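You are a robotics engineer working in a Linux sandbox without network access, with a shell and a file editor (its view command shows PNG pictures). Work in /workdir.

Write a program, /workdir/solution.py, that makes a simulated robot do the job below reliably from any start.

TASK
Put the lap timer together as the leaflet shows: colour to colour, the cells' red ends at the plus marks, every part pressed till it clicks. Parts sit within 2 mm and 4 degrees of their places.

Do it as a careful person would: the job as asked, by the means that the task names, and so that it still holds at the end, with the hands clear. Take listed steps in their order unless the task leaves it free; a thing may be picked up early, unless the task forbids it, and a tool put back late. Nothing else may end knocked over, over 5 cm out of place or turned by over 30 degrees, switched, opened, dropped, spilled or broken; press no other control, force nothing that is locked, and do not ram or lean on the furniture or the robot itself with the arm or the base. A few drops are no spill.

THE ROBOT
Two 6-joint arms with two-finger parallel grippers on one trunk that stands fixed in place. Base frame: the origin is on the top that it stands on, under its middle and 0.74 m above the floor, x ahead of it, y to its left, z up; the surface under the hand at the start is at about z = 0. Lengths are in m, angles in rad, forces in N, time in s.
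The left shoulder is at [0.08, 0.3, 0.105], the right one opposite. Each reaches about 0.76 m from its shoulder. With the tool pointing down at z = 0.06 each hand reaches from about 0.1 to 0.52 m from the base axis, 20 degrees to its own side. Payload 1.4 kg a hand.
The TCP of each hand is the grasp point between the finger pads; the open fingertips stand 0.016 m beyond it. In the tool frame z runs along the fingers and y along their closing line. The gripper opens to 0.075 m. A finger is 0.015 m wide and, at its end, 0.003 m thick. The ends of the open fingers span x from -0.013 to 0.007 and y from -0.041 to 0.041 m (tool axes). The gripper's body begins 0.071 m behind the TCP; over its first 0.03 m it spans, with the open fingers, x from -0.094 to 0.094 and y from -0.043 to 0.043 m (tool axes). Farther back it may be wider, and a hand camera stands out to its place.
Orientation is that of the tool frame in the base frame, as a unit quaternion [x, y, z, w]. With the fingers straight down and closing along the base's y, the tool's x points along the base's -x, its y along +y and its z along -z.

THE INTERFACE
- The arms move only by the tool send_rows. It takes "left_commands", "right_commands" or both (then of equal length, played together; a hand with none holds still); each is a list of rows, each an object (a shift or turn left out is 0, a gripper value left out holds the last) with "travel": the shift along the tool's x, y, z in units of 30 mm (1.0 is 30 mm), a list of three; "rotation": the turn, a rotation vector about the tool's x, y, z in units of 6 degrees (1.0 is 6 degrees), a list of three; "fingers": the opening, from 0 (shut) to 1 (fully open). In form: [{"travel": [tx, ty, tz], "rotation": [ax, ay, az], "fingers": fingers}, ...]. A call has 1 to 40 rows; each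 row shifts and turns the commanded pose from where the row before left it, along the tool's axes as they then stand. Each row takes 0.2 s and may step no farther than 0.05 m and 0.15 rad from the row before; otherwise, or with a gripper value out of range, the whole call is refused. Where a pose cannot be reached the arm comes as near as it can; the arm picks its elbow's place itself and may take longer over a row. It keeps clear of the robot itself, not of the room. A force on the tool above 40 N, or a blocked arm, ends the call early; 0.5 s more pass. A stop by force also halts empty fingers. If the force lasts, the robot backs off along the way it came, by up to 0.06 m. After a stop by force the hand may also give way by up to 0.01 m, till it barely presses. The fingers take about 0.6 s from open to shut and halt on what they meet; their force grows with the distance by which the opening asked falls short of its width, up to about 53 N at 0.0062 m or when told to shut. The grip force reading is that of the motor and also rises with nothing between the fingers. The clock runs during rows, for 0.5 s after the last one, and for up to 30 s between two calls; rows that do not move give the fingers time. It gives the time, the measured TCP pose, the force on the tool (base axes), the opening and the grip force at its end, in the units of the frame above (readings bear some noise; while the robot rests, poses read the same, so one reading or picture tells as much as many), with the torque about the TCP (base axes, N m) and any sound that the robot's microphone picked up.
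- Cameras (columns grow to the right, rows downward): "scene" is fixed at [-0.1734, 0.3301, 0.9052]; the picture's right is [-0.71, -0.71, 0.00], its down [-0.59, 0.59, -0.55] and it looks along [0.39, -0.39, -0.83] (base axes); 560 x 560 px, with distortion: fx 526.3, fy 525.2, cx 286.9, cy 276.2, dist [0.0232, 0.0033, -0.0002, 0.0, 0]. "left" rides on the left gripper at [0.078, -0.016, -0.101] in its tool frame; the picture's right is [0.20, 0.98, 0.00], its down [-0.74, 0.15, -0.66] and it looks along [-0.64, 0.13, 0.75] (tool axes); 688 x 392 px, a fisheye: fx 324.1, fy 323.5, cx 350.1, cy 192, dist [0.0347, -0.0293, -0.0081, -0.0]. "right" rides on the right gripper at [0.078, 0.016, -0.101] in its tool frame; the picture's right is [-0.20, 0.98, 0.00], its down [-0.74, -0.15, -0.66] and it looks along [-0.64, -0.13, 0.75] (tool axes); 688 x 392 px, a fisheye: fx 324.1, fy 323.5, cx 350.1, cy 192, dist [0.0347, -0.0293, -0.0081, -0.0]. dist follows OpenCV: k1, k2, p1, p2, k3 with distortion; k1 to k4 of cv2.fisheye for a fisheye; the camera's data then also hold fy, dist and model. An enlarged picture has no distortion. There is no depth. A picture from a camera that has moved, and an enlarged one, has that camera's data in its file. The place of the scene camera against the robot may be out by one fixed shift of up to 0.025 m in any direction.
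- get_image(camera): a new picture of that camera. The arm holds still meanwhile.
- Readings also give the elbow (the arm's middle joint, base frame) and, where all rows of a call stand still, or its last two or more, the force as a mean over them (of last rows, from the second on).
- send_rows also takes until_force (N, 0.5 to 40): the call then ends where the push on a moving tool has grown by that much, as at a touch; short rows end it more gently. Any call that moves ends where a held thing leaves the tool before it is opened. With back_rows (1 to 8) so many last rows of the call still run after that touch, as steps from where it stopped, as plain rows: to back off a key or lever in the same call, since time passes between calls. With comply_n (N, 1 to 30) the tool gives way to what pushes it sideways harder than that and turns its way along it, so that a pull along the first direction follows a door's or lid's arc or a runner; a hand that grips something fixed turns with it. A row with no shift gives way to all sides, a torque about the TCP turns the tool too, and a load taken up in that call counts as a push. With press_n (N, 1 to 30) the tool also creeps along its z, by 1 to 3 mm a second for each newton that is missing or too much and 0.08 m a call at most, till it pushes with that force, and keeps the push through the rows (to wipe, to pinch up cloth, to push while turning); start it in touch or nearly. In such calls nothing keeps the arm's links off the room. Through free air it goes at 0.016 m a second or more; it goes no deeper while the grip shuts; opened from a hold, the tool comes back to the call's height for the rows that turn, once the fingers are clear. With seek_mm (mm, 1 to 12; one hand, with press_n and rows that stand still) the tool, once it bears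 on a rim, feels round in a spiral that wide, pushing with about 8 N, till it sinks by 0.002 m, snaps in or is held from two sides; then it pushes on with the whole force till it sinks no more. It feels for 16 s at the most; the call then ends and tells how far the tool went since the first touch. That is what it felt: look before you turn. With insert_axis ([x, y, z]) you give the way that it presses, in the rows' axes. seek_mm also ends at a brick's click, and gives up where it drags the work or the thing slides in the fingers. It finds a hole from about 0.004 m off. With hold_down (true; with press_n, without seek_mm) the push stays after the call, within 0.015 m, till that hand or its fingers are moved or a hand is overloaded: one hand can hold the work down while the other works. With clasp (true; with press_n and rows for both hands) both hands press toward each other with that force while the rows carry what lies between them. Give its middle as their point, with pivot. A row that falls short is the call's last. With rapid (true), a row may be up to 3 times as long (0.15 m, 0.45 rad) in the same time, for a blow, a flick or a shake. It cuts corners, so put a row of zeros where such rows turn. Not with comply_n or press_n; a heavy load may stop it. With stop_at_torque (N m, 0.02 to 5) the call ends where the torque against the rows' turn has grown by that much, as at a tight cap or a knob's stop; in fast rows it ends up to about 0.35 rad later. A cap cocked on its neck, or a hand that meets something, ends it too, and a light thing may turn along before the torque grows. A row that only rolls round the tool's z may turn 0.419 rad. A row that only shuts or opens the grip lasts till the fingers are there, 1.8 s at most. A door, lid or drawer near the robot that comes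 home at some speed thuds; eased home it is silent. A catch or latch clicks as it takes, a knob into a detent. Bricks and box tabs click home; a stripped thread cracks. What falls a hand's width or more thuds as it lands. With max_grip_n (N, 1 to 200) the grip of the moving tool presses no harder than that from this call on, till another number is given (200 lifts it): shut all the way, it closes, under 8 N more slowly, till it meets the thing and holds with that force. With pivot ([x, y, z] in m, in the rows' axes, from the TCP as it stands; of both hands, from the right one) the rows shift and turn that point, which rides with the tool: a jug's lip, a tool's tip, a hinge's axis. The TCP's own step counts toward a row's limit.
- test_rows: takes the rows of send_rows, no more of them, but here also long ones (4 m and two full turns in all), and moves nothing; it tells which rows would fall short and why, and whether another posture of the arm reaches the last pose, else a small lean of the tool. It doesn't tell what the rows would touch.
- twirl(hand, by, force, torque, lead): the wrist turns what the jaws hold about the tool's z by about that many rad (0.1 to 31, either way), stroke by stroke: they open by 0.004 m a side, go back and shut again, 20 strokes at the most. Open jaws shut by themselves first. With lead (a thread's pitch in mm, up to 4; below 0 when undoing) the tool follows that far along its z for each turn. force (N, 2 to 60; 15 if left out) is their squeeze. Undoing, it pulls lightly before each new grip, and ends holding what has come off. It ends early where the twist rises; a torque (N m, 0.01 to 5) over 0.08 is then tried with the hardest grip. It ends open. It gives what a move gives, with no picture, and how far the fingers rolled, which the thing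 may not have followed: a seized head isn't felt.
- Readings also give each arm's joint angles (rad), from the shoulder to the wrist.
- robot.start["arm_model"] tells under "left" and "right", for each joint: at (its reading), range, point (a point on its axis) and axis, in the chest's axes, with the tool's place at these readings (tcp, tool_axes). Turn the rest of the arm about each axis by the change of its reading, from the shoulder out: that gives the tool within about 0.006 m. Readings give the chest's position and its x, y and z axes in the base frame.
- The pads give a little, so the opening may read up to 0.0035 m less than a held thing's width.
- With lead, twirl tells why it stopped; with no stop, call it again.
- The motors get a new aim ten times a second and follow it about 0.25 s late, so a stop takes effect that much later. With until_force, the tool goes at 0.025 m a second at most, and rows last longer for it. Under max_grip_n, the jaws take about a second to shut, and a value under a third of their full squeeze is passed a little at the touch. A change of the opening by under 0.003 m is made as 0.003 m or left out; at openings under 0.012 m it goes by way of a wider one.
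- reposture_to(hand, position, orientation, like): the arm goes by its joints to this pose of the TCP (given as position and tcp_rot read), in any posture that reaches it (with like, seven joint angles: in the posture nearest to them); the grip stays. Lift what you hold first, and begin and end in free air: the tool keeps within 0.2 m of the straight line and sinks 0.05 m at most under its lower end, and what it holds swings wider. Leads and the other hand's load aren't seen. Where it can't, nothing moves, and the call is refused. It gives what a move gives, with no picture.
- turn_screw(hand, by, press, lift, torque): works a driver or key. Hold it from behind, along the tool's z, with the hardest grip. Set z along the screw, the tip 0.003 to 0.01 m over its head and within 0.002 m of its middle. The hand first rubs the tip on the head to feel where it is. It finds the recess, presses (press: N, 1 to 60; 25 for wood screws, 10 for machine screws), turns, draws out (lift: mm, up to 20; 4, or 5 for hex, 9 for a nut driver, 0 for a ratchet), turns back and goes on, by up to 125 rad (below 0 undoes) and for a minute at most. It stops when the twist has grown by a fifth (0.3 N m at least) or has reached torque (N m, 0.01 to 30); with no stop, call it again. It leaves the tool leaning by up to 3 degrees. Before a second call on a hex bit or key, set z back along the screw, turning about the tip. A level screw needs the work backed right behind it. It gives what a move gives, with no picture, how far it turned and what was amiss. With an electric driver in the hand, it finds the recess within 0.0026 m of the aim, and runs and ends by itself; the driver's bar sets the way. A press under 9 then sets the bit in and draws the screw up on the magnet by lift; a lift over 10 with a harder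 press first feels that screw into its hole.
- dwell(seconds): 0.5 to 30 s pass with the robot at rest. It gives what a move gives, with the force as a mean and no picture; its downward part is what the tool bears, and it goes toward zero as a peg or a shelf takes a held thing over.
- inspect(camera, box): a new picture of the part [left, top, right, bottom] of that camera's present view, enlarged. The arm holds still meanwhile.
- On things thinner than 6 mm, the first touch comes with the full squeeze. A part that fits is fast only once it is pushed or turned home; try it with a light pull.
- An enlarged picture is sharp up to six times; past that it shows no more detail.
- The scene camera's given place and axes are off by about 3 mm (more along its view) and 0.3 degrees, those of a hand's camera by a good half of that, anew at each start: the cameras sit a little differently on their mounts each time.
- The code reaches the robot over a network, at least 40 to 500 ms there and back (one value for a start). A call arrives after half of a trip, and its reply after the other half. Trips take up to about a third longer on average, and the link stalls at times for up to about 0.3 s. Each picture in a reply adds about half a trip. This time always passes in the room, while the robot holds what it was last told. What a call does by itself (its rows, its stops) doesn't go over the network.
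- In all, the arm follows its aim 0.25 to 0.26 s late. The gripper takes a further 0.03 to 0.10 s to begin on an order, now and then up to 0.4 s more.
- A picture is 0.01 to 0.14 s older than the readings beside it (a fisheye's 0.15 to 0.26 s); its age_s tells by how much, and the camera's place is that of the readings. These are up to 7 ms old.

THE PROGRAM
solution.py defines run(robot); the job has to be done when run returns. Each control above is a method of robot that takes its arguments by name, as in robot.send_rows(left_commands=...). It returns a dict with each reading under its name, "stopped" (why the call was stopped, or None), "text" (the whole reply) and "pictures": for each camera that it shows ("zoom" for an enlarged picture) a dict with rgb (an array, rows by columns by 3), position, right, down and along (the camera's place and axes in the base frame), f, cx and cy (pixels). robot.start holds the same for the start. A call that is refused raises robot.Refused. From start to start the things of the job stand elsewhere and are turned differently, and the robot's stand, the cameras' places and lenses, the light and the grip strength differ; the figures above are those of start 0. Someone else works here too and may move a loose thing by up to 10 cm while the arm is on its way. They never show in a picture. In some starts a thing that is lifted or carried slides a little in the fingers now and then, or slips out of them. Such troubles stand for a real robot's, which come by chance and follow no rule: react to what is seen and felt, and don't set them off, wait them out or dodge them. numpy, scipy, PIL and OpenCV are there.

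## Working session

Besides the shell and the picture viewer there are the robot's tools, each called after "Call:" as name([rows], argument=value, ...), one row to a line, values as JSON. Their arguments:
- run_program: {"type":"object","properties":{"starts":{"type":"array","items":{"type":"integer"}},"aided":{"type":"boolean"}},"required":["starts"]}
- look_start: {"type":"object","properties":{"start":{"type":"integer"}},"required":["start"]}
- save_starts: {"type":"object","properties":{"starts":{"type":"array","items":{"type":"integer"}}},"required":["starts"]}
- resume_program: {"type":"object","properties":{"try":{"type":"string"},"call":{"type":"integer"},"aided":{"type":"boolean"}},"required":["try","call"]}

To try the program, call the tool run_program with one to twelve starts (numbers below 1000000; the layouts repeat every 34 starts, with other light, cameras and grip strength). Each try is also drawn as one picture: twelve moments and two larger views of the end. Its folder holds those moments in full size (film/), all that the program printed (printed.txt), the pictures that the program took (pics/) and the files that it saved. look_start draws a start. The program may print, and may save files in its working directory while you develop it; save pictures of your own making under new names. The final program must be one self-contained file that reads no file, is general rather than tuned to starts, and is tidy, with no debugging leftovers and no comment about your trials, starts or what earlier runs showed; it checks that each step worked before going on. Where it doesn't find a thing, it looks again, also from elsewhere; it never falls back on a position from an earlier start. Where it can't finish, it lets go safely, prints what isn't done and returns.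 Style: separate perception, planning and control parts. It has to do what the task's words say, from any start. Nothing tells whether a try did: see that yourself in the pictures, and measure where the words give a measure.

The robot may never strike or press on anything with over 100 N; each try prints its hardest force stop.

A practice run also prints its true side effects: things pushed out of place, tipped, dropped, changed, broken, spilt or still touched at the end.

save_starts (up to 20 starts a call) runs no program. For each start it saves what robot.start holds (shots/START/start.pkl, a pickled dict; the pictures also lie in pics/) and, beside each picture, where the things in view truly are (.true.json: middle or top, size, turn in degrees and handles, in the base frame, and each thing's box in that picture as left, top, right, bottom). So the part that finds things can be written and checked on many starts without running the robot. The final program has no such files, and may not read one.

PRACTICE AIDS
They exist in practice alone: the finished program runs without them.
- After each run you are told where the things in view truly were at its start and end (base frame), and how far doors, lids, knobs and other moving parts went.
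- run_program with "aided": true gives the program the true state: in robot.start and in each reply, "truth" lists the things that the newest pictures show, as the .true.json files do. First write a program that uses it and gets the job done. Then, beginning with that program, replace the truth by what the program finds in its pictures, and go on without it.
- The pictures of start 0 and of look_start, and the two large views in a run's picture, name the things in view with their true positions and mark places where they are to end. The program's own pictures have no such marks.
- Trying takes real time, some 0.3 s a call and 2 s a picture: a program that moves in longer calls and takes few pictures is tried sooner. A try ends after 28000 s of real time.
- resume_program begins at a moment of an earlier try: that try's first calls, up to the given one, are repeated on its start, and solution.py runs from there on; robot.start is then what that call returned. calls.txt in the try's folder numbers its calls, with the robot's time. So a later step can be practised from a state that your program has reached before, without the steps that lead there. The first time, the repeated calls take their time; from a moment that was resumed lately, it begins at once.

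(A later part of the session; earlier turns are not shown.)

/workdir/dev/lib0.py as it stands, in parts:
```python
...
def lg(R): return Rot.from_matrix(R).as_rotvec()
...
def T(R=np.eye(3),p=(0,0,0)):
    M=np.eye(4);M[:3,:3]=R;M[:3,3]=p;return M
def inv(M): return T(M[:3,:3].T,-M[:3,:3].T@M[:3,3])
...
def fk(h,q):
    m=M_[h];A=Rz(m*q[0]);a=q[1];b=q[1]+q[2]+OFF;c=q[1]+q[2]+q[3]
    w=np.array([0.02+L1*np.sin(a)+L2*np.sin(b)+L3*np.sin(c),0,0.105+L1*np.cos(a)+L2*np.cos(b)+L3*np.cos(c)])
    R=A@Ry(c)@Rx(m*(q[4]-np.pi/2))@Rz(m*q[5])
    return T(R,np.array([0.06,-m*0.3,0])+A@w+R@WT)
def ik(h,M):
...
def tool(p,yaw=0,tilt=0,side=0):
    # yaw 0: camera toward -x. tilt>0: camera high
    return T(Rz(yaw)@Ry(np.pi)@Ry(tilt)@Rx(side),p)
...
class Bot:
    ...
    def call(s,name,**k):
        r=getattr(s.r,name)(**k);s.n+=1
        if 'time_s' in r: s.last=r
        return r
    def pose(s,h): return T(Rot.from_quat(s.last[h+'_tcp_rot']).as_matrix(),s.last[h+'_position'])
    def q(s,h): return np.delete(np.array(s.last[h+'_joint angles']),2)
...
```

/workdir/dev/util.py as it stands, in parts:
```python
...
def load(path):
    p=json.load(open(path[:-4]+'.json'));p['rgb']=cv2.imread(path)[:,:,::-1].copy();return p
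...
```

```bash
cd /workdir && python - <<'E'
import pickle
O=pickle.load(open('runs/010_start9/self.pkl','rb'))
for o in O[:9]: print(o[2].round(2),o[3])
E
```

```text
[-0.12  0.1   2.03  1.32  2.19  1.99] {'stopped': None, 'text': 'every row is in reach', 'every row is in reach': '', 'truth': [{'name': 'red receiver', 'centre': [0.428, 0.011, 0.011], 'size': [0.022, 0.034, 0.042], 'yaw': -83.0, 'tilt': 90, 'foot_top_z': [0.0, 0.022]}, {'name': 'yellow receiver', 'centre': [0.209, 0.431, 0.011], 'size': [0.022, 0.034, 0.042], 'yaw': 2.0, 'tilt': 90, 'foot_top_z': [0.0, 0.022]}, {'name': 'green receiver', 'centre': [0.302, 0.355, 0.011], 'size': [0.022, 0.034, 0.042], 'yaw': -138.0, 'tilt': 90, 'foot_top_z': [0.0, 0.022]}, {'name': 'blue receiver', 'centre': [0.272, 0.231, 0.011], 'size': [0.022, 0.034, 0.042], 'yaw': -121.0, 'tilt': 90, 'foot_top_z': [0.0, 0.022]}, {'name': 'purple cell', 'centre': [0.17, -0.218, 0.009], 'size': [0.065, 0.018, 0.018], 'yaw': -17.0, 'tilt': 0, 'foot_top_z': [0.0, 0.018]}, {'name': 'purple cell', 'centre': [0.166, -0.053, 0.013], 'size': [0.065, 0.018, 0.018], 'yaw': -79.0, 'tilt': 5, 'foot_top_z': [0.003, 0.023]}, {'name': 'processor module', 'centre': [0.252, -0.277, 0.014], 'size': [0.028, 0.036, 0.04], 'yaw': 142.0, 'tilt': 90, 'foot_top_z': [0.0, 0.028]}, {'name': 'grey timer lid', 'centre': [0.403, -0.225, 0.024], 'size': [0.21, 0.132, 0.048], 'yaw': -90.0, 'tilt': 0, 'foot_top_z': [0.0, 0.048]}, {'name': 'red stub aerial', 'centre': [0.292, 0.426, 0.008], 'size': [0.018, 0.018, 0.066], 'yaw': -162.0, 'tilt': 88, 'foot_top_z': [-0.004, 0.02]}, {'name': 'yellow stub aerial', 'centre': [0.327, 0.436, 0.008], 'size': [0.018, 0.018, 0.066], 'yaw': -162.0, 'tilt': 88, 'foot_top_z': [-0.004, 0.02]}, {'name': 'green stub aerial', 'centre':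 [0.157, 0.088, 0.008], 'size': [0.018, 0.018, 0.066], 'yaw': -95.0, 'tilt': 88, 'foot_top_z': [-0.004, 0.02]}, {'name': 'blue stub aerial', 'centre': [0.368, 0.492, 0.008], 'size': [0.018, 0.018, 0.066], 'yaw': -69.0, 'tilt': 88, 'foot_top_z': [-0.002, 0.019]}, {'name': 'orange menu knob', 'centre': [0.436, -0.395, 0.008], 'size': [0.022, 0.022, 0.016], 'yaw': 155.0, 'tilt': 0, 'foot_top_z': [0.0, 0.016]}, {'name': 'peg block', 'centre': [0.38, 0.285, 0.011], 'size': [0.21, 0.04, 0.022], 'yaw': -90.0, 'tilt': 0, 'foot_top_z': [0.0, 0.022]}, {'name': 'leaflet', 'centre': [0.601, 0.099, 0.133], 'size': [0.42, 0.193, 0.265], 'yaw': -95.0, 'tilt': 0, 'foot_top_z': [0.0, 0.265]}, {'name': 'timer base', 'centre': [0.3, 0.03, 0.016], 'size': [0.21, 0.132, 0.031], 'yaw': -90.0, 'tilt': 0, 'foot_top_z': [0.0, 0.031]}]}
[ 1.01  0.56  1.29  1.16  0.75 -1.32] {'stopped': None, 'text': 'every row is in reach', 'every row is in reach': '', 'truth': [{'name': 'red receiver', 'centre': [0.428, 0.011, 0.011], 'size': [0.022, 0.034, 0.042], 'yaw': -83.0, 'tilt': 90, 'foot_top_z': [0.0, 0.022]}, {'name': 'yellow receiver', 'centre': [0.209, 0.431, 0.011], 'size': [0.022, 0.034, 0.042], 'yaw': 2.0, 'tilt': 90, 'foot_top_z': [0.0, 0.022]}, {'name': 'green receiver', 'centre': [0.302, 0.355, 0.011], 'size': [0.022, 0.034, 0.042], 'yaw': -138.0, 'tilt': 90, 'foot_top_z': [0.0, 0.022]}, {'name': 'blue receiver', 'centre': [0.272, 0.231, 0.011], 'size': [0.022, 0.034, 0.042], 'yaw': -121.0, 'tilt': 90, 'foot_top_z': [0.0, 0.022]}, {'name': 'purple cell', 'centre': [0.17, -0.218, 0.009], 'size': [0.065, 0.018, 0.018], 'yaw': -17.0, 'tilt': 0, 'foot_top_z': [0.0, 0.018]}, {'name': 'purple cell', 'centre': [0.166, -0.053, 0.013], 'size': [0.065, 0.018, 0.018], 'yaw': -79.0, 'tilt': 5, 'foot_top_z':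 [0.003, 0.023]}, {'name': 'processor module', 'centre': [0.252, -0.277, 0.014], 'size': [0.028, 0.036, 0.04], 'yaw': 142.0, 'tilt': 90, 'foot_top_z': [0.0, 0.028]}, {'name': 'grey timer lid', 'centre': [0.403, -0.225, 0.024], 'size': [0.21, 0.132, 0.048], 'yaw': -90.0, 'tilt': 0, 'foot_top_z': [0.0, 0.048]}, {'name': 'red stub aerial', 'centre': [0.292, 0.426, 0.008], 'size': [0.018, 0.018, 0.066], 'yaw': -162.0, 'tilt': 88, 'foot_top_z': [-0.004, 0.02]}, {'name': 'yellow stub aerial', 'centre': [0.327, 0.436, 0.008], 'size': [0.018, 0.018, 0.066], 'yaw': -162.0, 'tilt': 88, 'foot_top_z': [-0.004, 0.02]}, {'name': 'green stub aerial', 'centre': [0.157, 0.088, 0.008], 'size': [0.018, 0.018, 0.066], 'yaw': -95.0, 'tilt': 88, 'foot_top_z': [-0.004, 0.02]}, {'name': 'blue stub aerial', 'centre': [0.368, 0.492, 0.008], 'size': [0.018, 0.018, 0.066], 'yaw': -69.0, 'tilt': 88, 'foot_top_z': [-0.002, 0.019]}, {'name': 'orange menu knob', 'centre': [0.436, -0.395, 0.008], 'size': [0.022, 0.022, 0.016], 'yaw': 155.0, 'tilt': 0, 'foot_top_z': [0.0, 0.016]}, {'name': 'peg block', 'centre': [0.38, 0.285, 0.011], 'size': [0.21, 0.04, 0.022], 'yaw': -90.0, 'tilt': 0, 'foot_top_z': [0.0, 0.022]}, {'name': 'leaflet', 'centre': [0.601, 0.099, 0.133], 'size': [0.42, 0.193, 0.265], 'yaw': -95.0, 'tilt': 0, 'foot_top_z': [0.0, 0.265]}, {'name': 'timer base', 'centre': [0.3, 0.03, 0.016], 'size': [0.21, 0.132, 0.031], 'yaw': -90.0, 'tilt': 0, 'foot_top_z': [0.0, 0.031]}]}
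[ 0.98 -0.83  2.35  1.25  1.45  0.25] {'stopped': None, 'text': 'every row is in reach', 'every row is in reach': '', 'truth': [{'name': 'red receiver', 'centre': [0.428, 0.011, 0.011], 'size': [0.022, 0.034, 0.042], 'yaw': -83.0, 'tilt': 90, 'foot_top_z': [0.0, 0.022]}, {'name': 'yellow receiver', 'centre': [0.209, 0.431, 0.011], 'size': [0.022, 0.034, 0.042], 'yaw': 2.0, 'tilt': 90, 'foot_top_z': [0.0, 0.022]}, {'name': 'green receiver', 'centre': [0.302, 0.355, 0.011], 'size': [0.022, 0.034, 0.042], 'yaw': -138.0, 'tilt': 90, 'foot_top_z': [0.0, 0.022]}, {'name': 'blue receiver', 'centre': [0.272, 0.231, 0.011], 'size': [0.022, 0.034, 0.042], 'yaw': -121.0, 'tilt': 90, 'foot_top_z': [0.0, 0.022]}, {'name': 'purple cell', 'centre': [0.17, -0.218, 0.009], 'size': [0.065, 0.018, 0.018], 'yaw': -17.0, 'tilt': 0, 'foot_top_z': [0.0, 0.018]}, {'name': 'purple cell', 'centre': [0.166, -0.053, 0.013], 'size': [0.065, 0.018, 0.018], 'yaw': -79.0, 'tilt': 5, 'foot_top_z': [0.003, 0.023]}, {'name': 'processor module', 'centre': [0.252, -0.277, 0.014], 'size': [0.028, 0.036, 0.04], 'yaw': 142.0, 'tilt': 90, 'foot_top_z': [0.0, 0.028]}, {'name': 'grey timer lid', 'centre': [0.403, -0.225, 0.024], 'size': [0.21, 0.132, 0.048], 'yaw': -90.0, 'tilt': 0, 'foot_top_z': [0.0, 0.048]}, {'name': 'red stub aerial', 'centre': [0.292, 0.426, 0.008], 'size': [0.018, 0.018, 0.066], 'yaw': -162.0, 'tilt': 88, 'foot_top_z': [-0.004, 0.02]}, {'name': 'yellow stub aerial', 'centre': [0.327, 0.436, 0.008], 'size': [0.018, 0.018, 0.066], 'yaw': -162.0, 'tilt': 88, 'foot_top_z': [-0.004, 0.02]}, {'name': 'green stub aerial', 'centre': [0.157, 0.088, 0.008], 'size': [0.018, 0.018, 0.066], 'yaw': -95.0, 'tilt': 88, 'foot_top_z': [-0.004, 0.02]}, {'name': 'blue stub aerial', 'centre': [0.368, 0.492, 0.008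], 'size': [0.018, 0.018, 0.066], 'yaw': -69.0, 'tilt': 88, 'foot_top_z': [-0.002, 0.019]}, {'name': 'orange menu knob', 'centre': [0.436, -0.395, 0.008], 'size': [0.022, 0.022, 0.016], 'yaw': 155.0, 'tilt': 0, 'foot_top_z': [0.0, 0.016]}, {'name': 'peg block', 'centre': [0.38, 0.285, 0.011], 'size': [0.21, 0.04, 0.022], 'yaw': -90.0, 'tilt': 0, 'foot_top_z': [0.0, 0.022]}, {'name': 'leaflet', 'centre': [0.601, 0.099, 0.133], 'size': [0.42, 0.193, 0.265], 'yaw': -95.0, 'tilt': 0, 'foot_top_z': [0.0, 0.265]}, {'name': 'timer base', 'centre': [0.3, 0.03, 0.016], 'size': [0.21, 0.132, 0.031], 'yaw': -90.0, 'tilt': 0, 'foot_top_z': [0.0, 0.031]}]}
[1.39 0.57 1.3  1.1  1.62 1.1 ] {'stopped': None, 'text': 'every row is in reach', 'every row is in reach': '', 'truth': [{'name': 'red receiver', 'centre': [0.428, 0.011, 0.011], 'size': [0.022, 0.034, 0.042], 'yaw': -83.0, 'tilt': 90, 'foot_top_z': [0.0, 0.022]}, {'name': 'yellow receiver', 'centre': [0.209, 0.431, 0.011], 'size': [0.022, 0.034, 0.042], 'yaw': 2.0, 'tilt': 90, 'foot_top_z': [0.0, 0.022]}, {'name': 'green receiver', 'centre': [0.302, 0.355, 0.011], 'size': [0.022, 0.034, 0.042], 'yaw': -138.0, 'tilt': 90, 'foot_top_z': [0.0, 0.022]}, {'name': 'blue receiver', 'centre': [0.272, 0.231, 0.011], 'size': [0.022, 0.034, 0.042], 'yaw': -121.0, 'tilt': 90, 'foot_top_z': [0.0, 0.022]}, {'name': 'purple cell', 'centre': [0.17, -0.218, 0.009], 'size': [0.065, 0.018, 0.018], 'yaw': -17.0, 'tilt': 0, 'foot_top_z': [0.0, 0.018]}, {'name': 'purple cell', 'centre': [0.166, -0.053, 0.013], 'size': [0.065, 0.018, 0.018], 'yaw': -79.0, 'tilt': 5, 'foot_top_z': [0.003, 0.023]}, {'name': 'processor module', 'centre': [0.252, -0.277, 0.014], 'size': [0.028, 0.036, 0.04], 'yaw': 142.0, 'tilt': 90, 'foot_top_z': [0.0, 0.028]}, {'name': 'grey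 timer lid', 'centre': [0.403, -0.225, 0.024], 'size': [0.21, 0.132, 0.048], 'yaw': -90.0, 'tilt': 0, 'foot_top_z': [0.0, 0.048]}, {'name': 'red stub aerial', 'centre': [0.292, 0.426, 0.008], 'size': [0.018, 0.018, 0.066], 'yaw': -162.0, 'tilt': 88, 'foot_top_z': [-0.004, 0.02]}, {'name': 'yellow stub aerial', 'centre': [0.327, 0.436, 0.008], 'size': [0.018, 0.018, 0.066], 'yaw': -162.0, 'tilt': 88, 'foot_top_z': [-0.004, 0.02]}, {'name': 'green stub aerial', 'centre': [0.157, 0.088, 0.008], 'size': [0.018, 0.018, 0.066], 'yaw': -95.0, 'tilt': 88, 'foot_top_z': [-0.004, 0.02]}, {'name': 'blue stub aerial', 'centre': [0.368, 0.492, 0.008], 'size': [0.018, 0.018, 0.066], 'yaw': -69.0, 'tilt': 88, 'foot_top_z': [-0.002, 0.019]}, {'name': 'orange menu knob', 'centre': [0.436, -0.395, 0.008], 'size': [0.022, 0.022, 0.016], 'yaw': 155.0, 'tilt': 0, 'foot_top_z': [0.0, 0.016]}, {'name': 'peg block', 'centre': [0.38, 0.285, 0.011], 'size': [0.21, 0.04, 0.022], 'yaw': -90.0, 'tilt': 0, 'foot_top_z': [0.0, 0.022]}, {'name': 'leaflet', 'centre': [0.601, 0.099, 0.133], 'size': [0.42, 0.193, 0.265], 'yaw': -95.0, 'tilt': 0, 'foot_top_z': [0.0, 0.265]}, {'name': 'timer base', 'centre': [0.3, 0.03, 0.016], 'size': [0.21, 0.132, 0.031], 'yaw': -90.0, 'tilt': 0, 'foot_top_z': [0.0, 0.031]}]}
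[1.65 0.14 1.79 1.   2.01 1.09] {'stopped': None, 'text': "right hand would fall short: row 11, 12 (row 11: the arm would meet the robot's body; short by 0.024 m and 0.035 rad; no clear posture reaches the last pose from here; it does with the tool turned by [-0.209, -0.122, -0.122] rad about the base axes)", 'right hand would fall short': "row 11, 12 (row 11: the arm would meet the robot's body; short by 0.024 m and 0.035 rad; no clear posture reaches the last pose from here; it does with the tool turned by [-0.209, -0.122, -0.122] rad about the base axes)", 'truth': [{'name': 'red receiver', 'centre': [0.428, 0.011, 0.011], 'size': [0.022, 0.034, 0.042], 'yaw': -83.0, 'tilt': 90, 'foot_top_z': [0.0, 0.022]}, {'name': 'yellow receiver', 'centre': [0.209, 0.431, 0.011], 'size': [0.022, 0.034, 0.042], 'yaw': 2.0, 'tilt': 90, 'foot_top_z': [0.0, 0.022]}, {'name': 'green receiver', 'centre': [0.302, 0.355, 0.011], 'size': [0.022, 0.034, 0.042], 'yaw': -138.0, 'tilt': 90, 'foot_top_z': [0.0, 0.022]}, {'name': 'blue receiver', 'centre': [0.272, 0.231, 0.011], 'size': [0.022, 0.034, 0.042], 'yaw': -121.0, 'tilt': 90, 'foot_top_z': [0.0, 0.022]}, {'name': 'purple cell', 'centre': [0.17, -0.218, 0.009], 'size': [0.065, 0.018, 0.018], 'yaw': -17.0, 'tilt': 0, 'foot_top_z': [0.0, 0.018]}, {'name': 'purple cell', 'centre': [0.166, -0.053, 0.013], 'size': [0.065, 0.018, 0.018], 'yaw': -79.0, 'tilt': 5, 'foot_top_z': [0.003, 0.023]}, {'name': 'processor module', 'centre': [0.252, -0.277, 0.014], 'size': [0.028, 0.036, 0.04], 'yaw': 142.0, 'tilt': 90, 'foot_top_z': [0.0, 0.028]}, {'name': 'grey timer lid', 'centre': [0.403, -0.225, 0.024], 'size': [0.21, 0.132, 0.048], 'yaw': -90.0, 'tilt': 0, 'foot_top_z': [0.0, 0.048]}, {'name': 'red stub aerial', 'centre': [0.292, 0.426, 0.008], 'size':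 [0.018, 0.018, 0.066], 'yaw': -162.0, 'tilt': 88, 'foot_top_z': [-0.004, 0.02]}, {'name': 'yellow stub aerial', 'centre': [0.327, 0.436, 0.008], 'size': [0.018, 0.018, 0.066], 'yaw': -162.0, 'tilt': 88, 'foot_top_z': [-0.004, 0.02]}, {'name': 'green stub aerial', 'centre': [0.157, 0.088, 0.008], 'size': [0.018, 0.018, 0.066], 'yaw': -95.0, 'tilt': 88, 'foot_top_z': [-0.004, 0.02]}, {'name': 'blue stub aerial', 'centre': [0.368, 0.492, 0.008], 'size': [0.018, 0.018, 0.066], 'yaw': -69.0, 'tilt': 88, 'foot_top_z': [-0.002, 0.019]}, {'name': 'orange menu knob', 'centre': [0.436, -0.395, 0.008], 'size': [0.022, 0.022, 0.016], 'yaw': 155.0, 'tilt': 0, 'foot_top_z': [0.0, 0.016]}, {'name': 'peg block', 'centre': [0.38, 0.285, 0.011], 'size': [0.21, 0.04, 0.022], 'yaw': -90.0, 'tilt': 0, 'foot_top_z': [0.0, 0.022]}, {'name': 'leaflet', 'centre': [0.601, 0.099, 0.133], 'size': [0.42, 0.193, 0.265], 'yaw': -95.0, 'tilt': 0, 'foot_top_z': [0.0, 0.265]}, {'name': 'timer base', 'centre': [0.3, 0.03, 0.016], 'size': [0.21, 0.132, 0.031], 'yaw': -90.0, 'tilt': 0, 'foot_top_z': [0.0, 0.031]}]}
[-0.63 -1.09  2.47  1.3   1.15 -0.26] {'stopped': None, 'text': "left hand would fall short: row 11, 12 (row 11: the arm would meet the robot's body; short by 0.021 m and 0.052 rad; no clear posture reaches the last pose from here; it does with the tool turned by [0.105, 0.227, 0.052] rad about the base axes)", 'left hand would fall short': "row 11, 12 (row 11: the arm would meet the robot's body; short by 0.021 m and 0.052 rad; no clear posture reaches the last pose from here; it does with the tool turned by [0.105, 0.227, 0.052] rad about the base axes)", 'truth': [{'name': 'red receiver', 'centre': [0.428, 0.011, 0.011], 'size': [0.022, 0.034, 0.042], 'yaw': -83.0, 'tilt': 90, 'foot_top_z': [0.0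, 0.022]}, {'name': 'yellow receiver', 'centre': [0.209, 0.431, 0.011], 'size': [0.022, 0.034, 0.042], 'yaw': 2.0, 'tilt': 90, 'foot_top_z': [0.0, 0.022]}, {'name': 'green receiver', 'centre': [0.302, 0.355, 0.011], 'size': [0.022, 0.034, 0.042], 'yaw': -138.0, 'tilt': 90, 'foot_top_z': [0.0, 0.022]}, {'name': 'blue receiver', 'centre': [0.272, 0.231, 0.011], 'size': [0.022, 0.034, 0.042], 'yaw': -121.0, 'tilt': 90, 'foot_top_z': [0.0, 0.022]}, {'name': 'purple cell', 'centre': [0.17, -0.218, 0.009], 'size': [0.065, 0.018, 0.018], 'yaw': -17.0, 'tilt': 0, 'foot_top_z': [0.0, 0.018]}, {'name': 'purple cell', 'centre': [0.166, -0.053, 0.013], 'size': [0.065, 0.018, 0.018], 'yaw': -79.0, 'tilt': 5, 'foot_top_z': [0.003, 0.023]}, {'name': 'processor module', 'centre': [0.252, -0.277, 0.014], 'size': [0.028, 0.036, 0.04], 'yaw': 142.0, 'tilt': 90, 'foot_top_z': [0.0, 0.028]}, {'name': 'grey timer lid', 'centre': [0.403, -0.225, 0.024], 'size': [0.21, 0.132, 0.048], 'yaw': -90.0, 'tilt': 0, 'foot_top_z': [0.0, 0.048]}, {'name': 'red stub aerial', 'centre': [0.292, 0.426, 0.008], 'size': [0.018, 0.018, 0.066], 'yaw': -162.0, 'tilt': 88, 'foot_top_z': [-0.004, 0.02]}, {'name': 'yellow stub aerial', 'centre': [0.327, 0.436, 0.008], 'size': [0.018, 0.018, 0.066], 'yaw': -162.0, 'tilt': 88, 'foot_top_z': [-0.004, 0.02]}, {'name': 'green stub aerial', 'centre': [0.157, 0.088, 0.008], 'size': [0.018, 0.018, 0.066], 'yaw': -95.0, 'tilt': 88, 'foot_top_z': [-0.004, 0.02]}, {'name': 'blue stub aerial', 'centre': [0.368, 0.492, 0.008], 'size': [0.018, 0.018, 0.066], 'yaw': -69.0, 'tilt': 88, 'foot_top_z': [-0.002, 0.019]}, {'name': 'orange menu knob', 'centre': [0.436, -0.395, 0.008], 'size': [0.022, 0.022, 0.016], 'yaw': 155.0, 'tilt': 0, 'foot_top_z': [0.0, 0.016]}, {'name': 'peg block',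 'centre': [0.38, 0.285, 0.011], 'size': [0.21, 0.04, 0.022], 'yaw': -90.0, 'tilt': 0, 'foot_top_z': [0.0, 0.022]}, {'name': 'leaflet', 'centre': [0.601, 0.099, 0.133], 'size': [0.42, 0.193, 0.265], 'yaw': -95.0, 'tilt': 0, 'foot_top_z': [0.0, 0.265]}, {'name': 'timer base', 'centre': [0.3, 0.03, 0.016], 'size': [0.21, 0.132, 0.031], 'yaw': -90.0, 'tilt': 0, 'foot_top_z': [0.0, 0.031]}]}
[0.52 0.19 1.99 1.18 1.09 1.11] {'stopped': None, 'text': 'every row is in reach', 'every row is in reach': '', 'truth': [{'name': 'red receiver', 'centre': [0.428, 0.011, 0.011], 'size': [0.022, 0.034, 0.042], 'yaw': -83.0, 'tilt': 90, 'foot_top_z': [0.0, 0.022]}, {'name': 'yellow receiver', 'centre': [0.209, 0.431, 0.011], 'size': [0.022, 0.034, 0.042], 'yaw': 2.0, 'tilt': 90, 'foot_top_z': [0.0, 0.022]}, {'name': 'green receiver', 'centre': [0.302, 0.355, 0.011], 'size': [0.022, 0.034, 0.042], 'yaw': -138.0, 'tilt': 90, 'foot_top_z': [0.0, 0.022]}, {'name': 'blue receiver', 'centre': [0.272, 0.231, 0.011], 'size': [0.022, 0.034, 0.042], 'yaw': -121.0, 'tilt': 90, 'foot_top_z': [0.0, 0.022]}, {'name': 'purple cell', 'centre': [0.17, -0.218, 0.009], 'size': [0.065, 0.018, 0.018], 'yaw': -17.0, 'tilt': 0, 'foot_top_z': [0.0, 0.018]}, {'name': 'purple cell', 'centre': [0.166, -0.053, 0.013], 'size': [0.065, 0.018, 0.018], 'yaw': -79.0, 'tilt': 5, 'foot_top_z': [0.003, 0.023]}, {'name': 'processor module', 'centre': [0.252, -0.277, 0.014], 'size': [0.028, 0.036, 0.04], 'yaw': 142.0, 'tilt': 90, 'foot_top_z': [0.0, 0.028]}, {'name': 'grey timer lid', 'centre': [0.403, -0.225, 0.024], 'size': [0.21, 0.132, 0.048], 'yaw': -90.0, 'tilt': 0, 'foot_top_z': [0.0, 0.048]}, {'name': 'red stub aerial', 'centre': [0.292, 0.426, 0.008], 'size': [0.018, 0.018, 0.066], 'yaw': -162.0, 'tilt': 88, 'foot_top_z':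 [-0.004, 0.02]}, {'name': 'yellow stub aerial', 'centre': [0.327, 0.436, 0.008], 'size': [0.018, 0.018, 0.066], 'yaw': -162.0, 'tilt': 88, 'foot_top_z': [-0.004, 0.02]}, {'name': 'green stub aerial', 'centre': [0.157, 0.088, 0.008], 'size': [0.018, 0.018, 0.066], 'yaw': -95.0, 'tilt': 88, 'foot_top_z': [-0.004, 0.02]}, {'name': 'blue stub aerial', 'centre': [0.368, 0.492, 0.008], 'size': [0.018, 0.018, 0.066], 'yaw': -69.0, 'tilt': 88, 'foot_top_z': [-0.002, 0.019]}, {'name': 'orange menu knob', 'centre': [0.436, -0.395, 0.008], 'size': [0.022, 0.022, 0.016], 'yaw': 155.0, 'tilt': 0, 'foot_top_z': [0.0, 0.016]}, {'name': 'peg block', 'centre': [0.38, 0.285, 0.011], 'size': [0.21, 0.04, 0.022], 'yaw': -90.0, 'tilt': 0, 'foot_top_z': [0.0, 0.022]}, {'name': 'leaflet', 'centre': [0.601, 0.099, 0.133], 'size': [0.42, 0.193, 0.265], 'yaw': -95.0, 'tilt': 0, 'foot_top_z': [0.0, 0.265]}, {'name': 'timer base', 'centre': [0.3, 0.03, 0.016], 'size': [0.21, 0.132, 0.031], 'yaw': -90.0, 'tilt': 0, 'foot_top_z': [0.0, 0.031]}]}
[ 1.   -0.7   2.43  1.24  1.5  -0.85] {'stopped': None, 'text': "left hand would fall short: row 12 (row 12: the arm would meet the robot's body; short by 0.005 m and 0.035 rad; no clear posture reaches the last pose from here; it does with the tool turned by [0.07, 0.244, -0.052] rad about the base axes)", 'left hand would fall short': "row 12 (row 12: the arm would meet the robot's body; short by 0.005 m and 0.035 rad; no clear posture reaches the last pose from here; it does with the tool turned by [0.07, 0.244, -0.052] rad about the base axes)", 'truth': [{'name': 'red receiver', 'centre': [0.428, 0.011, 0.011], 'size': [0.022, 0.034, 0.042], 'yaw': -83.0, 'tilt': 90, 'foot_top_z': [0.0, 0.022]}, {'name': 'yellow receiver', 'centre': [0.209, 0.431, 0.011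], 'size': [0.022, 0.034, 0.042], 'yaw': 2.0, 'tilt': 90, 'foot_top_z': [0.0, 0.022]}, {'name': 'green receiver', 'centre': [0.302, 0.355, 0.011], 'size': [0.022, 0.034, 0.042], 'yaw': -138.0, 'tilt': 90, 'foot_top_z': [0.0, 0.022]}, {'name': 'blue receiver', 'centre': [0.272, 0.231, 0.011], 'size': [0.022, 0.034, 0.042], 'yaw': -121.0, 'tilt': 90, 'foot_top_z': [0.0, 0.022]}, {'name': 'purple cell', 'centre': [0.17, -0.218, 0.009], 'size': [0.065, 0.018, 0.018], 'yaw': -17.0, 'tilt': 0, 'foot_top_z': [0.0, 0.018]}, {'name': 'purple cell', 'centre': [0.166, -0.053, 0.013], 'size': [0.065, 0.018, 0.018], 'yaw': -79.0, 'tilt': 5, 'foot_top_z': [0.003, 0.023]}, {'name': 'processor module', 'centre': [0.252, -0.277, 0.014], 'size': [0.028, 0.036, 0.04], 'yaw': 142.0, 'tilt': 90, 'foot_top_z': [0.0, 0.028]}, {'name': 'grey timer lid', 'centre': [0.403, -0.225, 0.024], 'size': [0.21, 0.132, 0.048], 'yaw': -90.0, 'tilt': 0, 'foot_top_z': [0.0, 0.048]}, {'name': 'red stub aerial', 'centre': [0.292, 0.426, 0.008], 'size': [0.018, 0.018, 0.066], 'yaw': -162.0, 'tilt': 88, 'foot_top_z': [-0.004, 0.02]}, {'name': 'yellow stub aerial', 'centre': [0.327, 0.436, 0.008], 'size': [0.018, 0.018, 0.066], 'yaw': -162.0, 'tilt': 88, 'foot_top_z': [-0.004, 0.02]}, {'name': 'green stub aerial', 'centre': [0.157, 0.088, 0.008], 'size': [0.018, 0.018, 0.066], 'yaw': -95.0, 'tilt': 88, 'foot_top_z': [-0.004, 0.02]}, {'name': 'blue stub aerial', 'centre': [0.368, 0.492, 0.008], 'size': [0.018, 0.018, 0.066], 'yaw': -69.0, 'tilt': 88, 'foot_top_z': [-0.002, 0.019]}, {'name': 'orange menu knob', 'centre': [0.436, -0.395, 0.008], 'size': [0.022, 0.022, 0.016], 'yaw': 155.0, 'tilt': 0, 'foot_top_z': [0.0, 0.016]}, {'name': 'peg block', 'centre': [0.38, 0.285, 0.011], 'size': [0.21, 0.04, 0.022], 'yaw':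 -90.0, 'tilt': 0, 'foot_top_z': [0.0, 0.022]}, {'name': 'leaflet', 'centre': [0.601, 0.099, 0.133], 'size': [0.42, 0.193, 0.265], 'yaw': -95.0, 'tilt': 0, 'foot_top_z': [0.0, 0.265]}, {'name': 'timer base', 'centre': [0.3, 0.03, 0.016], 'size': [0.21, 0.132, 0.031], 'yaw': -90.0, 'tilt': 0, 'foot_top_z': [0.0, 0.031]}]}
[ 0.66 -0.06  2.41  1.23  1.66 -0.3 ] {'stopped': None, 'text': "right hand would fall short: row 12 (row 12: the arm would meet the robot's body; short by 0.021 m and 0.087 rad; no clear posture reaches the last pose from here; it does with the tool turned by [-0.07, 0.244, -0.07] rad about the base axes)", 'right hand would fall short': "row 12 (row 12: the arm would meet the robot's body; short by 0.021 m and 0.087 rad; no clear posture reaches the last pose from here; it does with the tool turned by [-0.07, 0.244, -0.07] rad about the base axes)", 'truth': [{'name': 'red receiver', 'centre': [0.428, 0.011, 0.011], 'size': [0.022, 0.034, 0.042], 'yaw': -83.0, 'tilt': 90, 'foot_top_z': [0.0, 0.022]}, {'name': 'yellow receiver', 'centre': [0.209, 0.431, 0.011], 'size': [0.022, 0.034, 0.042], 'yaw': 2.0, 'tilt': 90, 'foot_top_z': [0.0, 0.022]}, {'name': 'green receiver', 'centre': [0.302, 0.355, 0.011], 'size': [0.022, 0.034, 0.042], 'yaw': -138.0, 'tilt': 90, 'foot_top_z': [0.0, 0.022]}, {'name': 'blue receiver', 'centre': [0.272, 0.231, 0.011], 'size': [0.022, 0.034, 0.042], 'yaw': -121.0, 'tilt': 90, 'foot_top_z': [0.0, 0.022]}, {'name': 'purple cell', 'centre': [0.17, -0.218, 0.009], 'size': [0.065, 0.018, 0.018], 'yaw': -17.0, 'tilt': 0, 'foot_top_z': [0.0, 0.018]}, {'name': 'purple cell', 'centre': [0.166, -0.053, 0.013], 'size': [0.065, 0.018, 0.018], 'yaw': -79.0, 'tilt': 5, 'foot_top_z': [0.003, 0.023]}, {'name': 'processor module', 'centre': [0.252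, -0.277, 0.014], 'size': [0.028, 0.036, 0.04], 'yaw': 142.0, 'tilt': 90, 'foot_top_z': [0.0, 0.028]}, {'name': 'grey timer lid', 'centre': [0.403, -0.225, 0.024], 'size': [0.21, 0.132, 0.048], 'yaw': -90.0, 'tilt': 0, 'foot_top_z': [0.0, 0.048]}, {'name': 'red stub aerial', 'centre': [0.292, 0.426, 0.008], 'size': [0.018, 0.018, 0.066], 'yaw': -162.0, 'tilt': 88, 'foot_top_z': [-0.004, 0.02]}, {'name': 'yellow stub aerial', 'centre': [0.327, 0.436, 0.008], 'size': [0.018, 0.018, 0.066], 'yaw': -162.0, 'tilt': 88, 'foot_top_z': [-0.004, 0.02]}, {'name': 'green stub aerial', 'centre': [0.157, 0.088, 0.008], 'size': [0.018, 0.018, 0.066], 'yaw': -95.0, 'tilt': 88, 'foot_top_z': [-0.004, 0.02]}, {'name': 'blue stub aerial', 'centre': [0.368, 0.492, 0.008], 'size': [0.018, 0.018, 0.066], 'yaw': -69.0, 'tilt': 88, 'foot_top_z': [-0.002, 0.019]}, {'name': 'orange menu knob', 'centre': [0.436, -0.395, 0.008], 'size': [0.022, 0.022, 0.016], 'yaw': 155.0, 'tilt': 0, 'foot_top_z': [0.0, 0.016]}, {'name': 'peg block', 'centre': [0.38, 0.285, 0.011], 'size': [0.21, 0.04, 0.022], 'yaw': -90.0, 'tilt': 0, 'foot_top_z': [0.0, 0.022]}, {'name': 'leaflet', 'centre': [0.601, 0.099, 0.133], 'size': [0.42, 0.193, 0.265], 'yaw': -95.0, 'tilt': 0, 'foot_top_z': [0.0, 0.265]}, {'name': 'timer base', 'centre': [0.3, 0.03, 0.016], 'size': [0.21, 0.132, 0.031], 'yaw': -90.0, 'tilt': 0, 'foot_top_z': [0.0, 0.031]}]}
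```

```bash
cd /workdir/dev && cat f2.py f4.py && python f4.py 2>&1 | tail -40
```

```text
from geo import *
B=Shape(base_solids());items=[]
for d,c in(('007_start9',(.3,.03)),('007_start2',(.3,.03)),('007_start12',(.3,-.07)),('007_start19',(.3,.03))):
    M=pose_of(turn(-90*DEG*Z),(*c,0))
    for l in loadrun(d):
        v=View(l['p'],cam_of(l['p']),gains_of(d,l['cam']))
        f=max((Fit([v],B,g,stiffness(20,5),reach=30,count=200) for g in slide_onto(v,B,M,140)),key=lambda f:f.quality)
        f=Fit([v],B,f.pose,stiffness(20,5),reach=12,count=200)
        v._blurred={}
        items.append(dict(views=[v],pose=f.pose,belief=stiffness(30,10),d=d,l=l,M=M,q=f.quality));del l['p']['rgb']
print(np.round([I['q'] for I in items],2))
P=refine(base_solids,[I for I in items if I['q']>.45][::2],iters=5,free='floor rim sy sw sl py pw pl hy my mx hx bx by plate hl hw clip end'.split())
out=[]
for I in items:
    v=I['views'][0];f=Fit([v],B,I['pose'],stiffness(30,10),reach=5,count=400);v._blurred={}
    out.append(dict(d=I['d'],l=I['l'],q=f.quality,cam=I['M']@inverse(f.pose)@v.camera,read=v.camera,M=I['M'],pose=f.pose,info=f.information))
pickle.dump(out,open('cal.pkl','wb'))
from eng import *
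import lib0
from scipy.optimize import least_squares
O=pickle.load(open('cal.pkl','rb'));U=np.r_[[MM]*3,[DEG]*3]
def links(h,q):
    m=lib0.M_[h];F=[shift([.06,-m*.3,0])]
    F.append(F[-1]@spin(m*q[0]*Z)@shift([.02,0,.105]))
    F.append(F[-1]@spin(q[1]*Y)@shift([0,0,.264]))
    F.append(F[-1]@spin((q[2]-.2403)*Y)@shift([0,0,.2522]))
    F.append(F[-1]@spin((q[3]+.2403)*Y)@shift([0,0,.0739]))
    F.append(F[-1]@spin(m*(q[4]-np.pi/2)*X))
    F.append(F[-1]@spin(m*q[5]*Z)@shift([.044,0,.1664]))
    return F
def cols(h,q,p):
    F=links(h,q);C={}
    for i,f in enumerate(F):
        for k in range(3):
            a=f[:3,k];C[f't{i}{"xyz"[k]}']=np.r_[a,0,0,0]*MM;C[f'r{i}{"xyz"[k]}']=np.r_[np.cross(a,p-f[:3,3]),a]*DEG
    # gravity torques
    com=[(F[1][:3,3]+F[2][:3,3])/2,(F[2][:3,3]+F[3][:3,3])/2,F[4][:3,3],carry(F[6],[-.044,0,-.1])];ms=[1.2,1.,.6,.6]
    for j,(i,k,st) in enumerate([(1,1,0),(2,1,1),(3,1,2),(4,0,3)]):
        a=F[i][:3,k];tau=sum(np.cross(c-F[i][:3,3],-9.8*mm*Z)@a for c,mm in zip(com[st:],ms[st:]))
        C[f'g{j}']=np.r_[np.cross(a,p-F[i][:3,3]),a]*DEG*tau/[6,3,.5,.5][j]
    return C
J=['r0z','r1y','r2y','r3y','r4x','r5z'];CAM=['t6x','t6y','t6z','r6x','r6y','r6z'];BT=['r0x','r0y'];BP=['t0x','t0y','t0z'];G=['g0','g1','g2','g3']
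sig=lambda n:{'t6':1.5,'r6':.2}.get(n[:2],3 if n[0]=='r' else 1 if n[0]=='g' else 8)
for name,names in [('J',J+CAM),('J+BT',J+CAM+BT),('J+BT+BP',J+CAM+BT+BP),('J+G',J+CAM+G),('J+BT+BP+G',J+CAM+BT+BP+G),('all',None)]:
  print(name)
  for d in ('007_start9','007_start2','007_start12','007_start19'):
    for h in('left','right'):
        A=[];b=[]
        for o in O:
            if o['d']==d and o['l']['cam']==h:
                q=lib0.ik(h,tcp_of(o['l']['last'],h));p=o['M'][:3,3]
                # error twist of the camera, expressed at the base centre
                E=o['M']@inverse(o['pose']);e=np.r_[carry(E,p)-p,turn_vector(E)]
                C=cols(h,q,p);N=names or list(C)
                A.append(np.array([C[n] for n in N]).T);b.append(e)
        A=np.array(A)/U[:,None];b=np.array(b)/U;w=1/np.r_[[.7]*3,[.3]*3]
        AA=(A*w[:,None]).reshape(-1,len(N));bb=(b*w).ravel()
        x=np.linalg.solve(AA.T@AA+np.diag([1/sig(n)**2 for n in N]),AA.T@bb);r=b-A@x
        print('  ',d[4:],h[0],r.std(0).round(2),' '.join('%s%.1f'%(n+':',v) for n,v in zip(N,x) if n not in CAM) if name in('J+BT+BP','J') else '')
   start12 l [0.68 0.65 0.49 0.21 0.36 0.13] 
   start12 r [0.85 1.19 1.13 0.3  0.4  0.17] 
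   start19 l [0.71 0.49 1.36 0.28 0.4  0.25] 
   start19 r [0.69 0.65 0.87 0.18 0.32 0.13] 
J+BT+BP
   start9 l [0.56 0.56 0.7  0.25 0.31 0.16] r0z:0.7 r1y:-0.2 r2y:-0.4 r3y:-3.6 r4x:0.6 r5z:-1.3 r0x:0.2 r0y:0.4 t0x:-18.6 t0y:1.1 t0z:-0.0
   start9 r [0.68 0.46 0.55 0.17 0.36 0.09] r0z:0.7 r1y:0.2 r2y:-0.1 r3y:-0.0 r4x:1.1 r5z:0.9 r0x:-0.7 r0y:-0.4 t0x:2.0 t0y:-1.8 t0z:-1.4
   start2 l [0.75 0.71 0.6  0.34 0.29 0.13] r0z:0.5 r1y:0.4 r2y:0.1 r3y:5.8 r4x:0.7 r5z:-1.7 r0x:0.2 r0y:-0.3 t0x:23.6 t0y:2.4 t0z:-5.7
   start2 r [0.69 0.52 0.51 0.19 0.37 0.15] r0z:0.5 r1y:0.7 r2y:-0.5 r3y:-2.8 r4x:0.5 r5z:0.7 r0x:-0.8 r0y:-0.8 t0x:-10.3 t0y:-3.2 t0z:0.6
   start12 l [0.65 0.68 0.43 0.18 0.34 0.13] r0z:0.8 r1y:0.0 r2y:0.6 r3y:-0.0 r4x:1.3 r5z:-0.7 r0x:0.7 r0y:-0.4 t0x:0.2 t0y:1.8 t0z:-2.1
   start12 r [0.54 0.59 0.43 0.28 0.3  0.18] r0z:-0.8 r1y:0.6 r2y:-0.5 r3y:3.0 r4x:-1.8 r5z:0.8 r0x:-0.4 r0y:-0.8 t0x:10.4 t0y:-2.1 t0z:-8.0
   start19 l [0.72 0.56 0.69 0.24 0.25 0.2 ] r0z:-0.3 r1y:0.3 r2y:0.2 r3y:-2.3 r4x:0.3 r5z:-1.8 r0x:0.0 r0y:-0.5 t0x:-6.3 t0y:4.2 t0z:-1.8
   start19 r [0.64 0.52 0.5  0.17 0.23 0.14] r0z:0.1 r1y:0.1 r2y:0.1 r3y:1.6 r4x:0.8 r5z:-2.3 r0x:-0.9 r0y:-0.4 t0x:7.6 t0y:1.4 t0z:-2.9
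J+G
   start9 l [0.65 0.96 1.03 0.51 0.42 0.16] 
   start9 r [0.73 0.56 0.63 0.18 0.36 0.1 ] 
   start2 l [0.63 0.99 0.98 0.74 0.38 0.17] 
   start2 r [0.93 0.67 0.88 0.61 0.37 0.16] 
   start12 l [0.78 0.4  0.48 0.22 0.36 0.15] 
   start12 r [0.63 0.88 0.75 0.33 0.31 0.17] 
   start19 l [0.67 0.55 0.87 0.33 0.29 0.18] 
   start19 r [0.66 0.57 0.75 0.19 0.25 0.13] 
J+BT+BP+G
   start9 l [0.49 0.53 0.66 0.25 0.28 0.15] 
   start9 r [0.66 0.47 0.55 0.17 0.36 0.09] 
   start2 l [0.42 0.44 0.46 0.35 0.28 0.12] 
   start2 r [0.57 0.43 0.52 0.2  0.33 0.15] 
   start12 l [0.66 0.48 0.29 0.17 0.33 0.13] 
   start12 r [0.48 0.57 0.37 0.25 0.26 0.19] 
   start19 l [0.55 0.51 0.55 0.25 0.22 0.2 ] 
   start19 r [0.65 0.5  0.51 0.16 0.21 0.14] 
all
   start9 l [0.53 0.49 0.53 0.23 0.23 0.12] 
   start9 r [0.59 0.4  0.46 0.17 0.35 0.09] 
   start2 l [0.39 0.41 0.35 0.32 0.27 0.11] 
   start2 r [0.55 0.4  0.39 0.17 0.34 0.11] 
   start12 l [0.49 0.45 0.31 0.16 0.31 0.13] 
   start12 r [0.39 0.48 0.4  0.25 0.23 0.14] 
   start19 l [0.41 0.34 0.36 0.23 0.17 0.12] 
   start19 r [0.62 0.36 0.43 0.16 0.2  0.13] 
```

```bash
cd /workdir && cat > solution.py <<'E'
import sys;sys.path.insert(0,'/workdir/dev')
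from lib0 import *
def run(robot):
    b=Bot(robot);h='left';out=[];C=[b.pose(h)]
    def go(P,tag,f=None,**k):
        rows=[]
        for G in P:
            D=inv(C[0])@G;C[0]=G
            rows.append({'travel':(D[:3,3]/0.03).tolist(),'rotation':(lg(D[:3,:3])/np.radians(6)).tolist(),**({} if f is None else {'fingers':f})})
        r=b.call('send_rows',**{h+'_commands':rows},**k)
        out.append(dict(tag=tag,cmd=ik(h,C[0]),q=b.q(h),F=np.array(r[h+'_ft_force']),Tq=np.array(r[h+'_wrist_torque']),t=r['time_s'],stop=r['stopped'],text=r['text'],pose=b.pose(h),C=C[0]))
        pickle.dump(out,open('j.pkl','wb'))
    def jt(q1,tag,n=None,**k):
        q0=ik(h,C[0]);n=n or int(abs(q1-q0).max()/.06)+1
        go([fk(h,q0+(q1-q0)*i/n) for i in range(1,n+1)],tag,**k)
    go([C[0]],'init',0)
    T_=robot.start['truth']
    cands=[np.array([x,y,0]) for x in np.arange(.24,.36,.01) for y in np.arange(.1,.55,.01)]
    def room(p): return min(np.linalg.norm(np.array(t['centre'][:2])-p[:2])-max(t['size'][:2])/2 for t in T_ if t['name']!='leaflet')
    p=max(cands,key=room);print(p,room(p))
    qc=ik(h,tool(p+[0,0,.08],.3));jt(qc,'go')
    for j in range(6):
        for a in [.5,1,1.5,2,3,2.5,2,1.5,1,.5,0,-.5,-1,-2,-1.5,-1,-.5,0,.5,1,0]:
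            jt(qc+np.eye(6)[j]*np.radians(a)*(1.5 if j>2 else .7),('j',j))
    for z in list(np.arange(.06,-.032,-.004)):
        jt(ik(h,tool(p+[0,0,z],.3)),'down')
        if out[-1]['F'][2]>30 or out[-1]['stop']: break
    for zz in np.arange(z,.045,.006): jt(ik(h,tool(p+[0,0,zz],.3)),'up')
    jt(ik(h,tool(p+[0,0,.0],.3)),'until',n=8,until_force=4)
    go([C[0]],'rest')
    go([C[0]]*10,'press',press_n=15)
    go([C[0]],'rest');go([C[0]]*3,'rest')
    go([C[0]]*10,'press',press_n=28)
    go([C[0]],'rest');go([C[0]]*3,'rest')
    for k in range(5): go([T(p=[0,0,.005])@C[0]],'lift')
    go([T(p=[0,0,.04])@C[0]],'lift')
E
```

```text
(no output)
```

Call:
run_program(starts=[12,20], aided=true)

```text
start 12: the program ran to its end; ended at 166 s after 166 calls; force stops 0; side effects: none; picture: runs/011_start12/film.png
truly, at the start (base frame, m): red receiver middle [0.153, 0.117, 0.011], turned -147.0 degrees; yellow receiver middle [0.297, 0.272, 0.011], turned -13.0 degrees; green receiver middle [0.45, 0.124, 0.011], turned -26.0 degrees; blue receiver middle [0.424, -0.08, 0.011], turned -97.0 degrees; purple cell middle [0.139, -0.149, 0.009], turned -17.0 degrees; purple cell middle [0.296, -0.256, 0.013], turned -77.0 degrees; processor module middle [0.156, -0.018, 0.014], turned 106.0 degrees; grey timer lid middle [0.489, -0.419, 0.024], turned 57.0 degrees; red stub aerial middle [0.264, 0.091, 0.008], turned 86.0 degrees; yellow stub aerial middle [0.313, 0.238, 0.008], turned -170.0 degrees; green stub aerial middle [0.396, 0.044, 0.008], turned 68.0 degrees; blue stub aerial middle [0.156, 0.078, 0.008], turned 131.0 degrees; orange menu knob middle [0.257, -0.341, 0.008], turned -70.0 degrees; peg block middle [0.384, 0.197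, 0.011], turned -88.0 degrees; cell rest middle [0.272, -0.261, 0.004], turned -77.0 degrees; timer base middle [0.3, -0.07, 0.016], turned -90.0 degrees
truly, at the end (base frame, m): red receiver middle [0.153, 0.117, 0.011], turned -147.0 degrees; yellow receiver middle [0.297, 0.272, 0.011], turned -13.0 degrees; green receiver middle [0.45, 0.124, 0.011], turned -26.0 degrees; blue receiver middle [0.424, -0.08, 0.011], turned -97.0 degrees; purple cell middle [0.139, -0.149, 0.009], turned -17.0 degrees; purple cell middle [0.296, -0.256, 0.013], turned -77.0 degrees; processor module middle [0.156, -0.018, 0.014], turned 106.0 degrees; grey timer lid middle [0.489, -0.419, 0.024], turned 57.0 degrees; red stub aerial middle [0.264, 0.091, 0.008], turned 86.0 degrees; yellow stub aerial middle [0.313, 0.238, 0.008], turned -170.0 degrees; green stub aerial middle [0.396, 0.044, 0.008], turned 68.0 degrees; blue stub aerial middle [0.156, 0.078, 0.008], turned 131.0 degrees; orange menu knob middle [0.257, -0.341, 0.008], turned -70.0 degrees; cell rest middle [0.272, -0.261, 0.004], turned -77.0 degrees; blue tape gun middle [0.219, 0.784, 0.029], turned 10.0 degrees; timer base middle [0.3, -0.07, 0.016], turned -90.0 degrees
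[0.24 0.55 0.  ] 0.26678336808206343

start 20: the program ran to its end; ended at 142 s after 169 calls; force stops 0; side effects: none; picture: runs/011_start20/film.png
truly, at the start (base frame, m): red receiver middle [0.308, 0.229, 0.011], turned -46.0 degrees; yellow receiver middle [0.452, 0.269, 0.011], turned 180.0 degrees; green receiver middle [0.202, 0.44, 0.011], turned -178.0 degrees; blue receiver middle [0.225, 0.33, 0.011], turned -79.0 degrees; purple cell middle [0.086, -0.058, 0.009], turned -66.0 degrees; purple cell middle [0.346, -0.173, 0.009], turned -3.0 degrees; processor module middle [0.22, -0.428, 0.014], turned -1.0 degrees; grey timer lid middle [0.427, -0.33, 0.024], turned 22.0 degrees; red stub aerial middle [0.479, 0.363, 0.008], turned -33.0 degrees; yellow stub aerial middle [0.436, 0.343, 0.008], turned -53.0 degrees; green stub aerial middle [0.271, 0.193, 0.008], turned 115.0 degrees; blue stub aerial middle [0.234, 0.267, 0.008], turned 56.0 degrees; orange menu knob middle [0.078, -0.159, 0.008], turned -154.0 degrees; peg block middle [0.38, 0.285, 0.011], turned -90.0 degrees; leaflet middle [0.604, 0.092, 0.133], turned -92.0 degrees; timer base middle [0.3, 0.03, 0.016], turned -90.0 degrees
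truly, at the end (base frame, m): red receiver middle [0.308, 0.229, 0.011], turned -46.0 degrees; yellow receiver middle [0.452, 0.269, 0.011], turned 180.0 degrees; green receiver middle [0.202, 0.44, 0.011], turned -178.0 degrees; blue receiver middle [0.225, 0.33, 0.011], turned -79.0 degrees; purple cell middle [0.086, -0.058, 0.009], turned -66.0 degrees; purple cell middle [0.346, -0.173, 0.009], turned -3.0 degrees; processor module middle [0.22, -0.428, 0.014], turned -1.0 degrees; grey timer lid middle [0.427, -0.33, 0.024], turned 22.0 degrees; red stub aerial middle [0.479, 0.363, 0.008], turned -33.0 degrees; yellow stub aerial middle [0.436, 0.343, 0.008], turned -53.0 degrees; green stub aerial middle [0.271, 0.193, 0.008], turned 115.0 degrees; blue stub aerial middle [0.234, 0.267, 0.008], turned 56.0 degrees; orange menu knob middle [0.078, -0.159, 0.008], turned -154.0 degrees; peg block middle [0.38, 0.285, 0.011], turned -90.0 degrees; cell rest middle [0.161, -0.058, 0.004], turned -91.0 degrees; blue tape gun middle [0.219, 0.884, 0.029], turned 10.0 degrees
[0.35 0.55 0.  ] 0.1616927070618916
```

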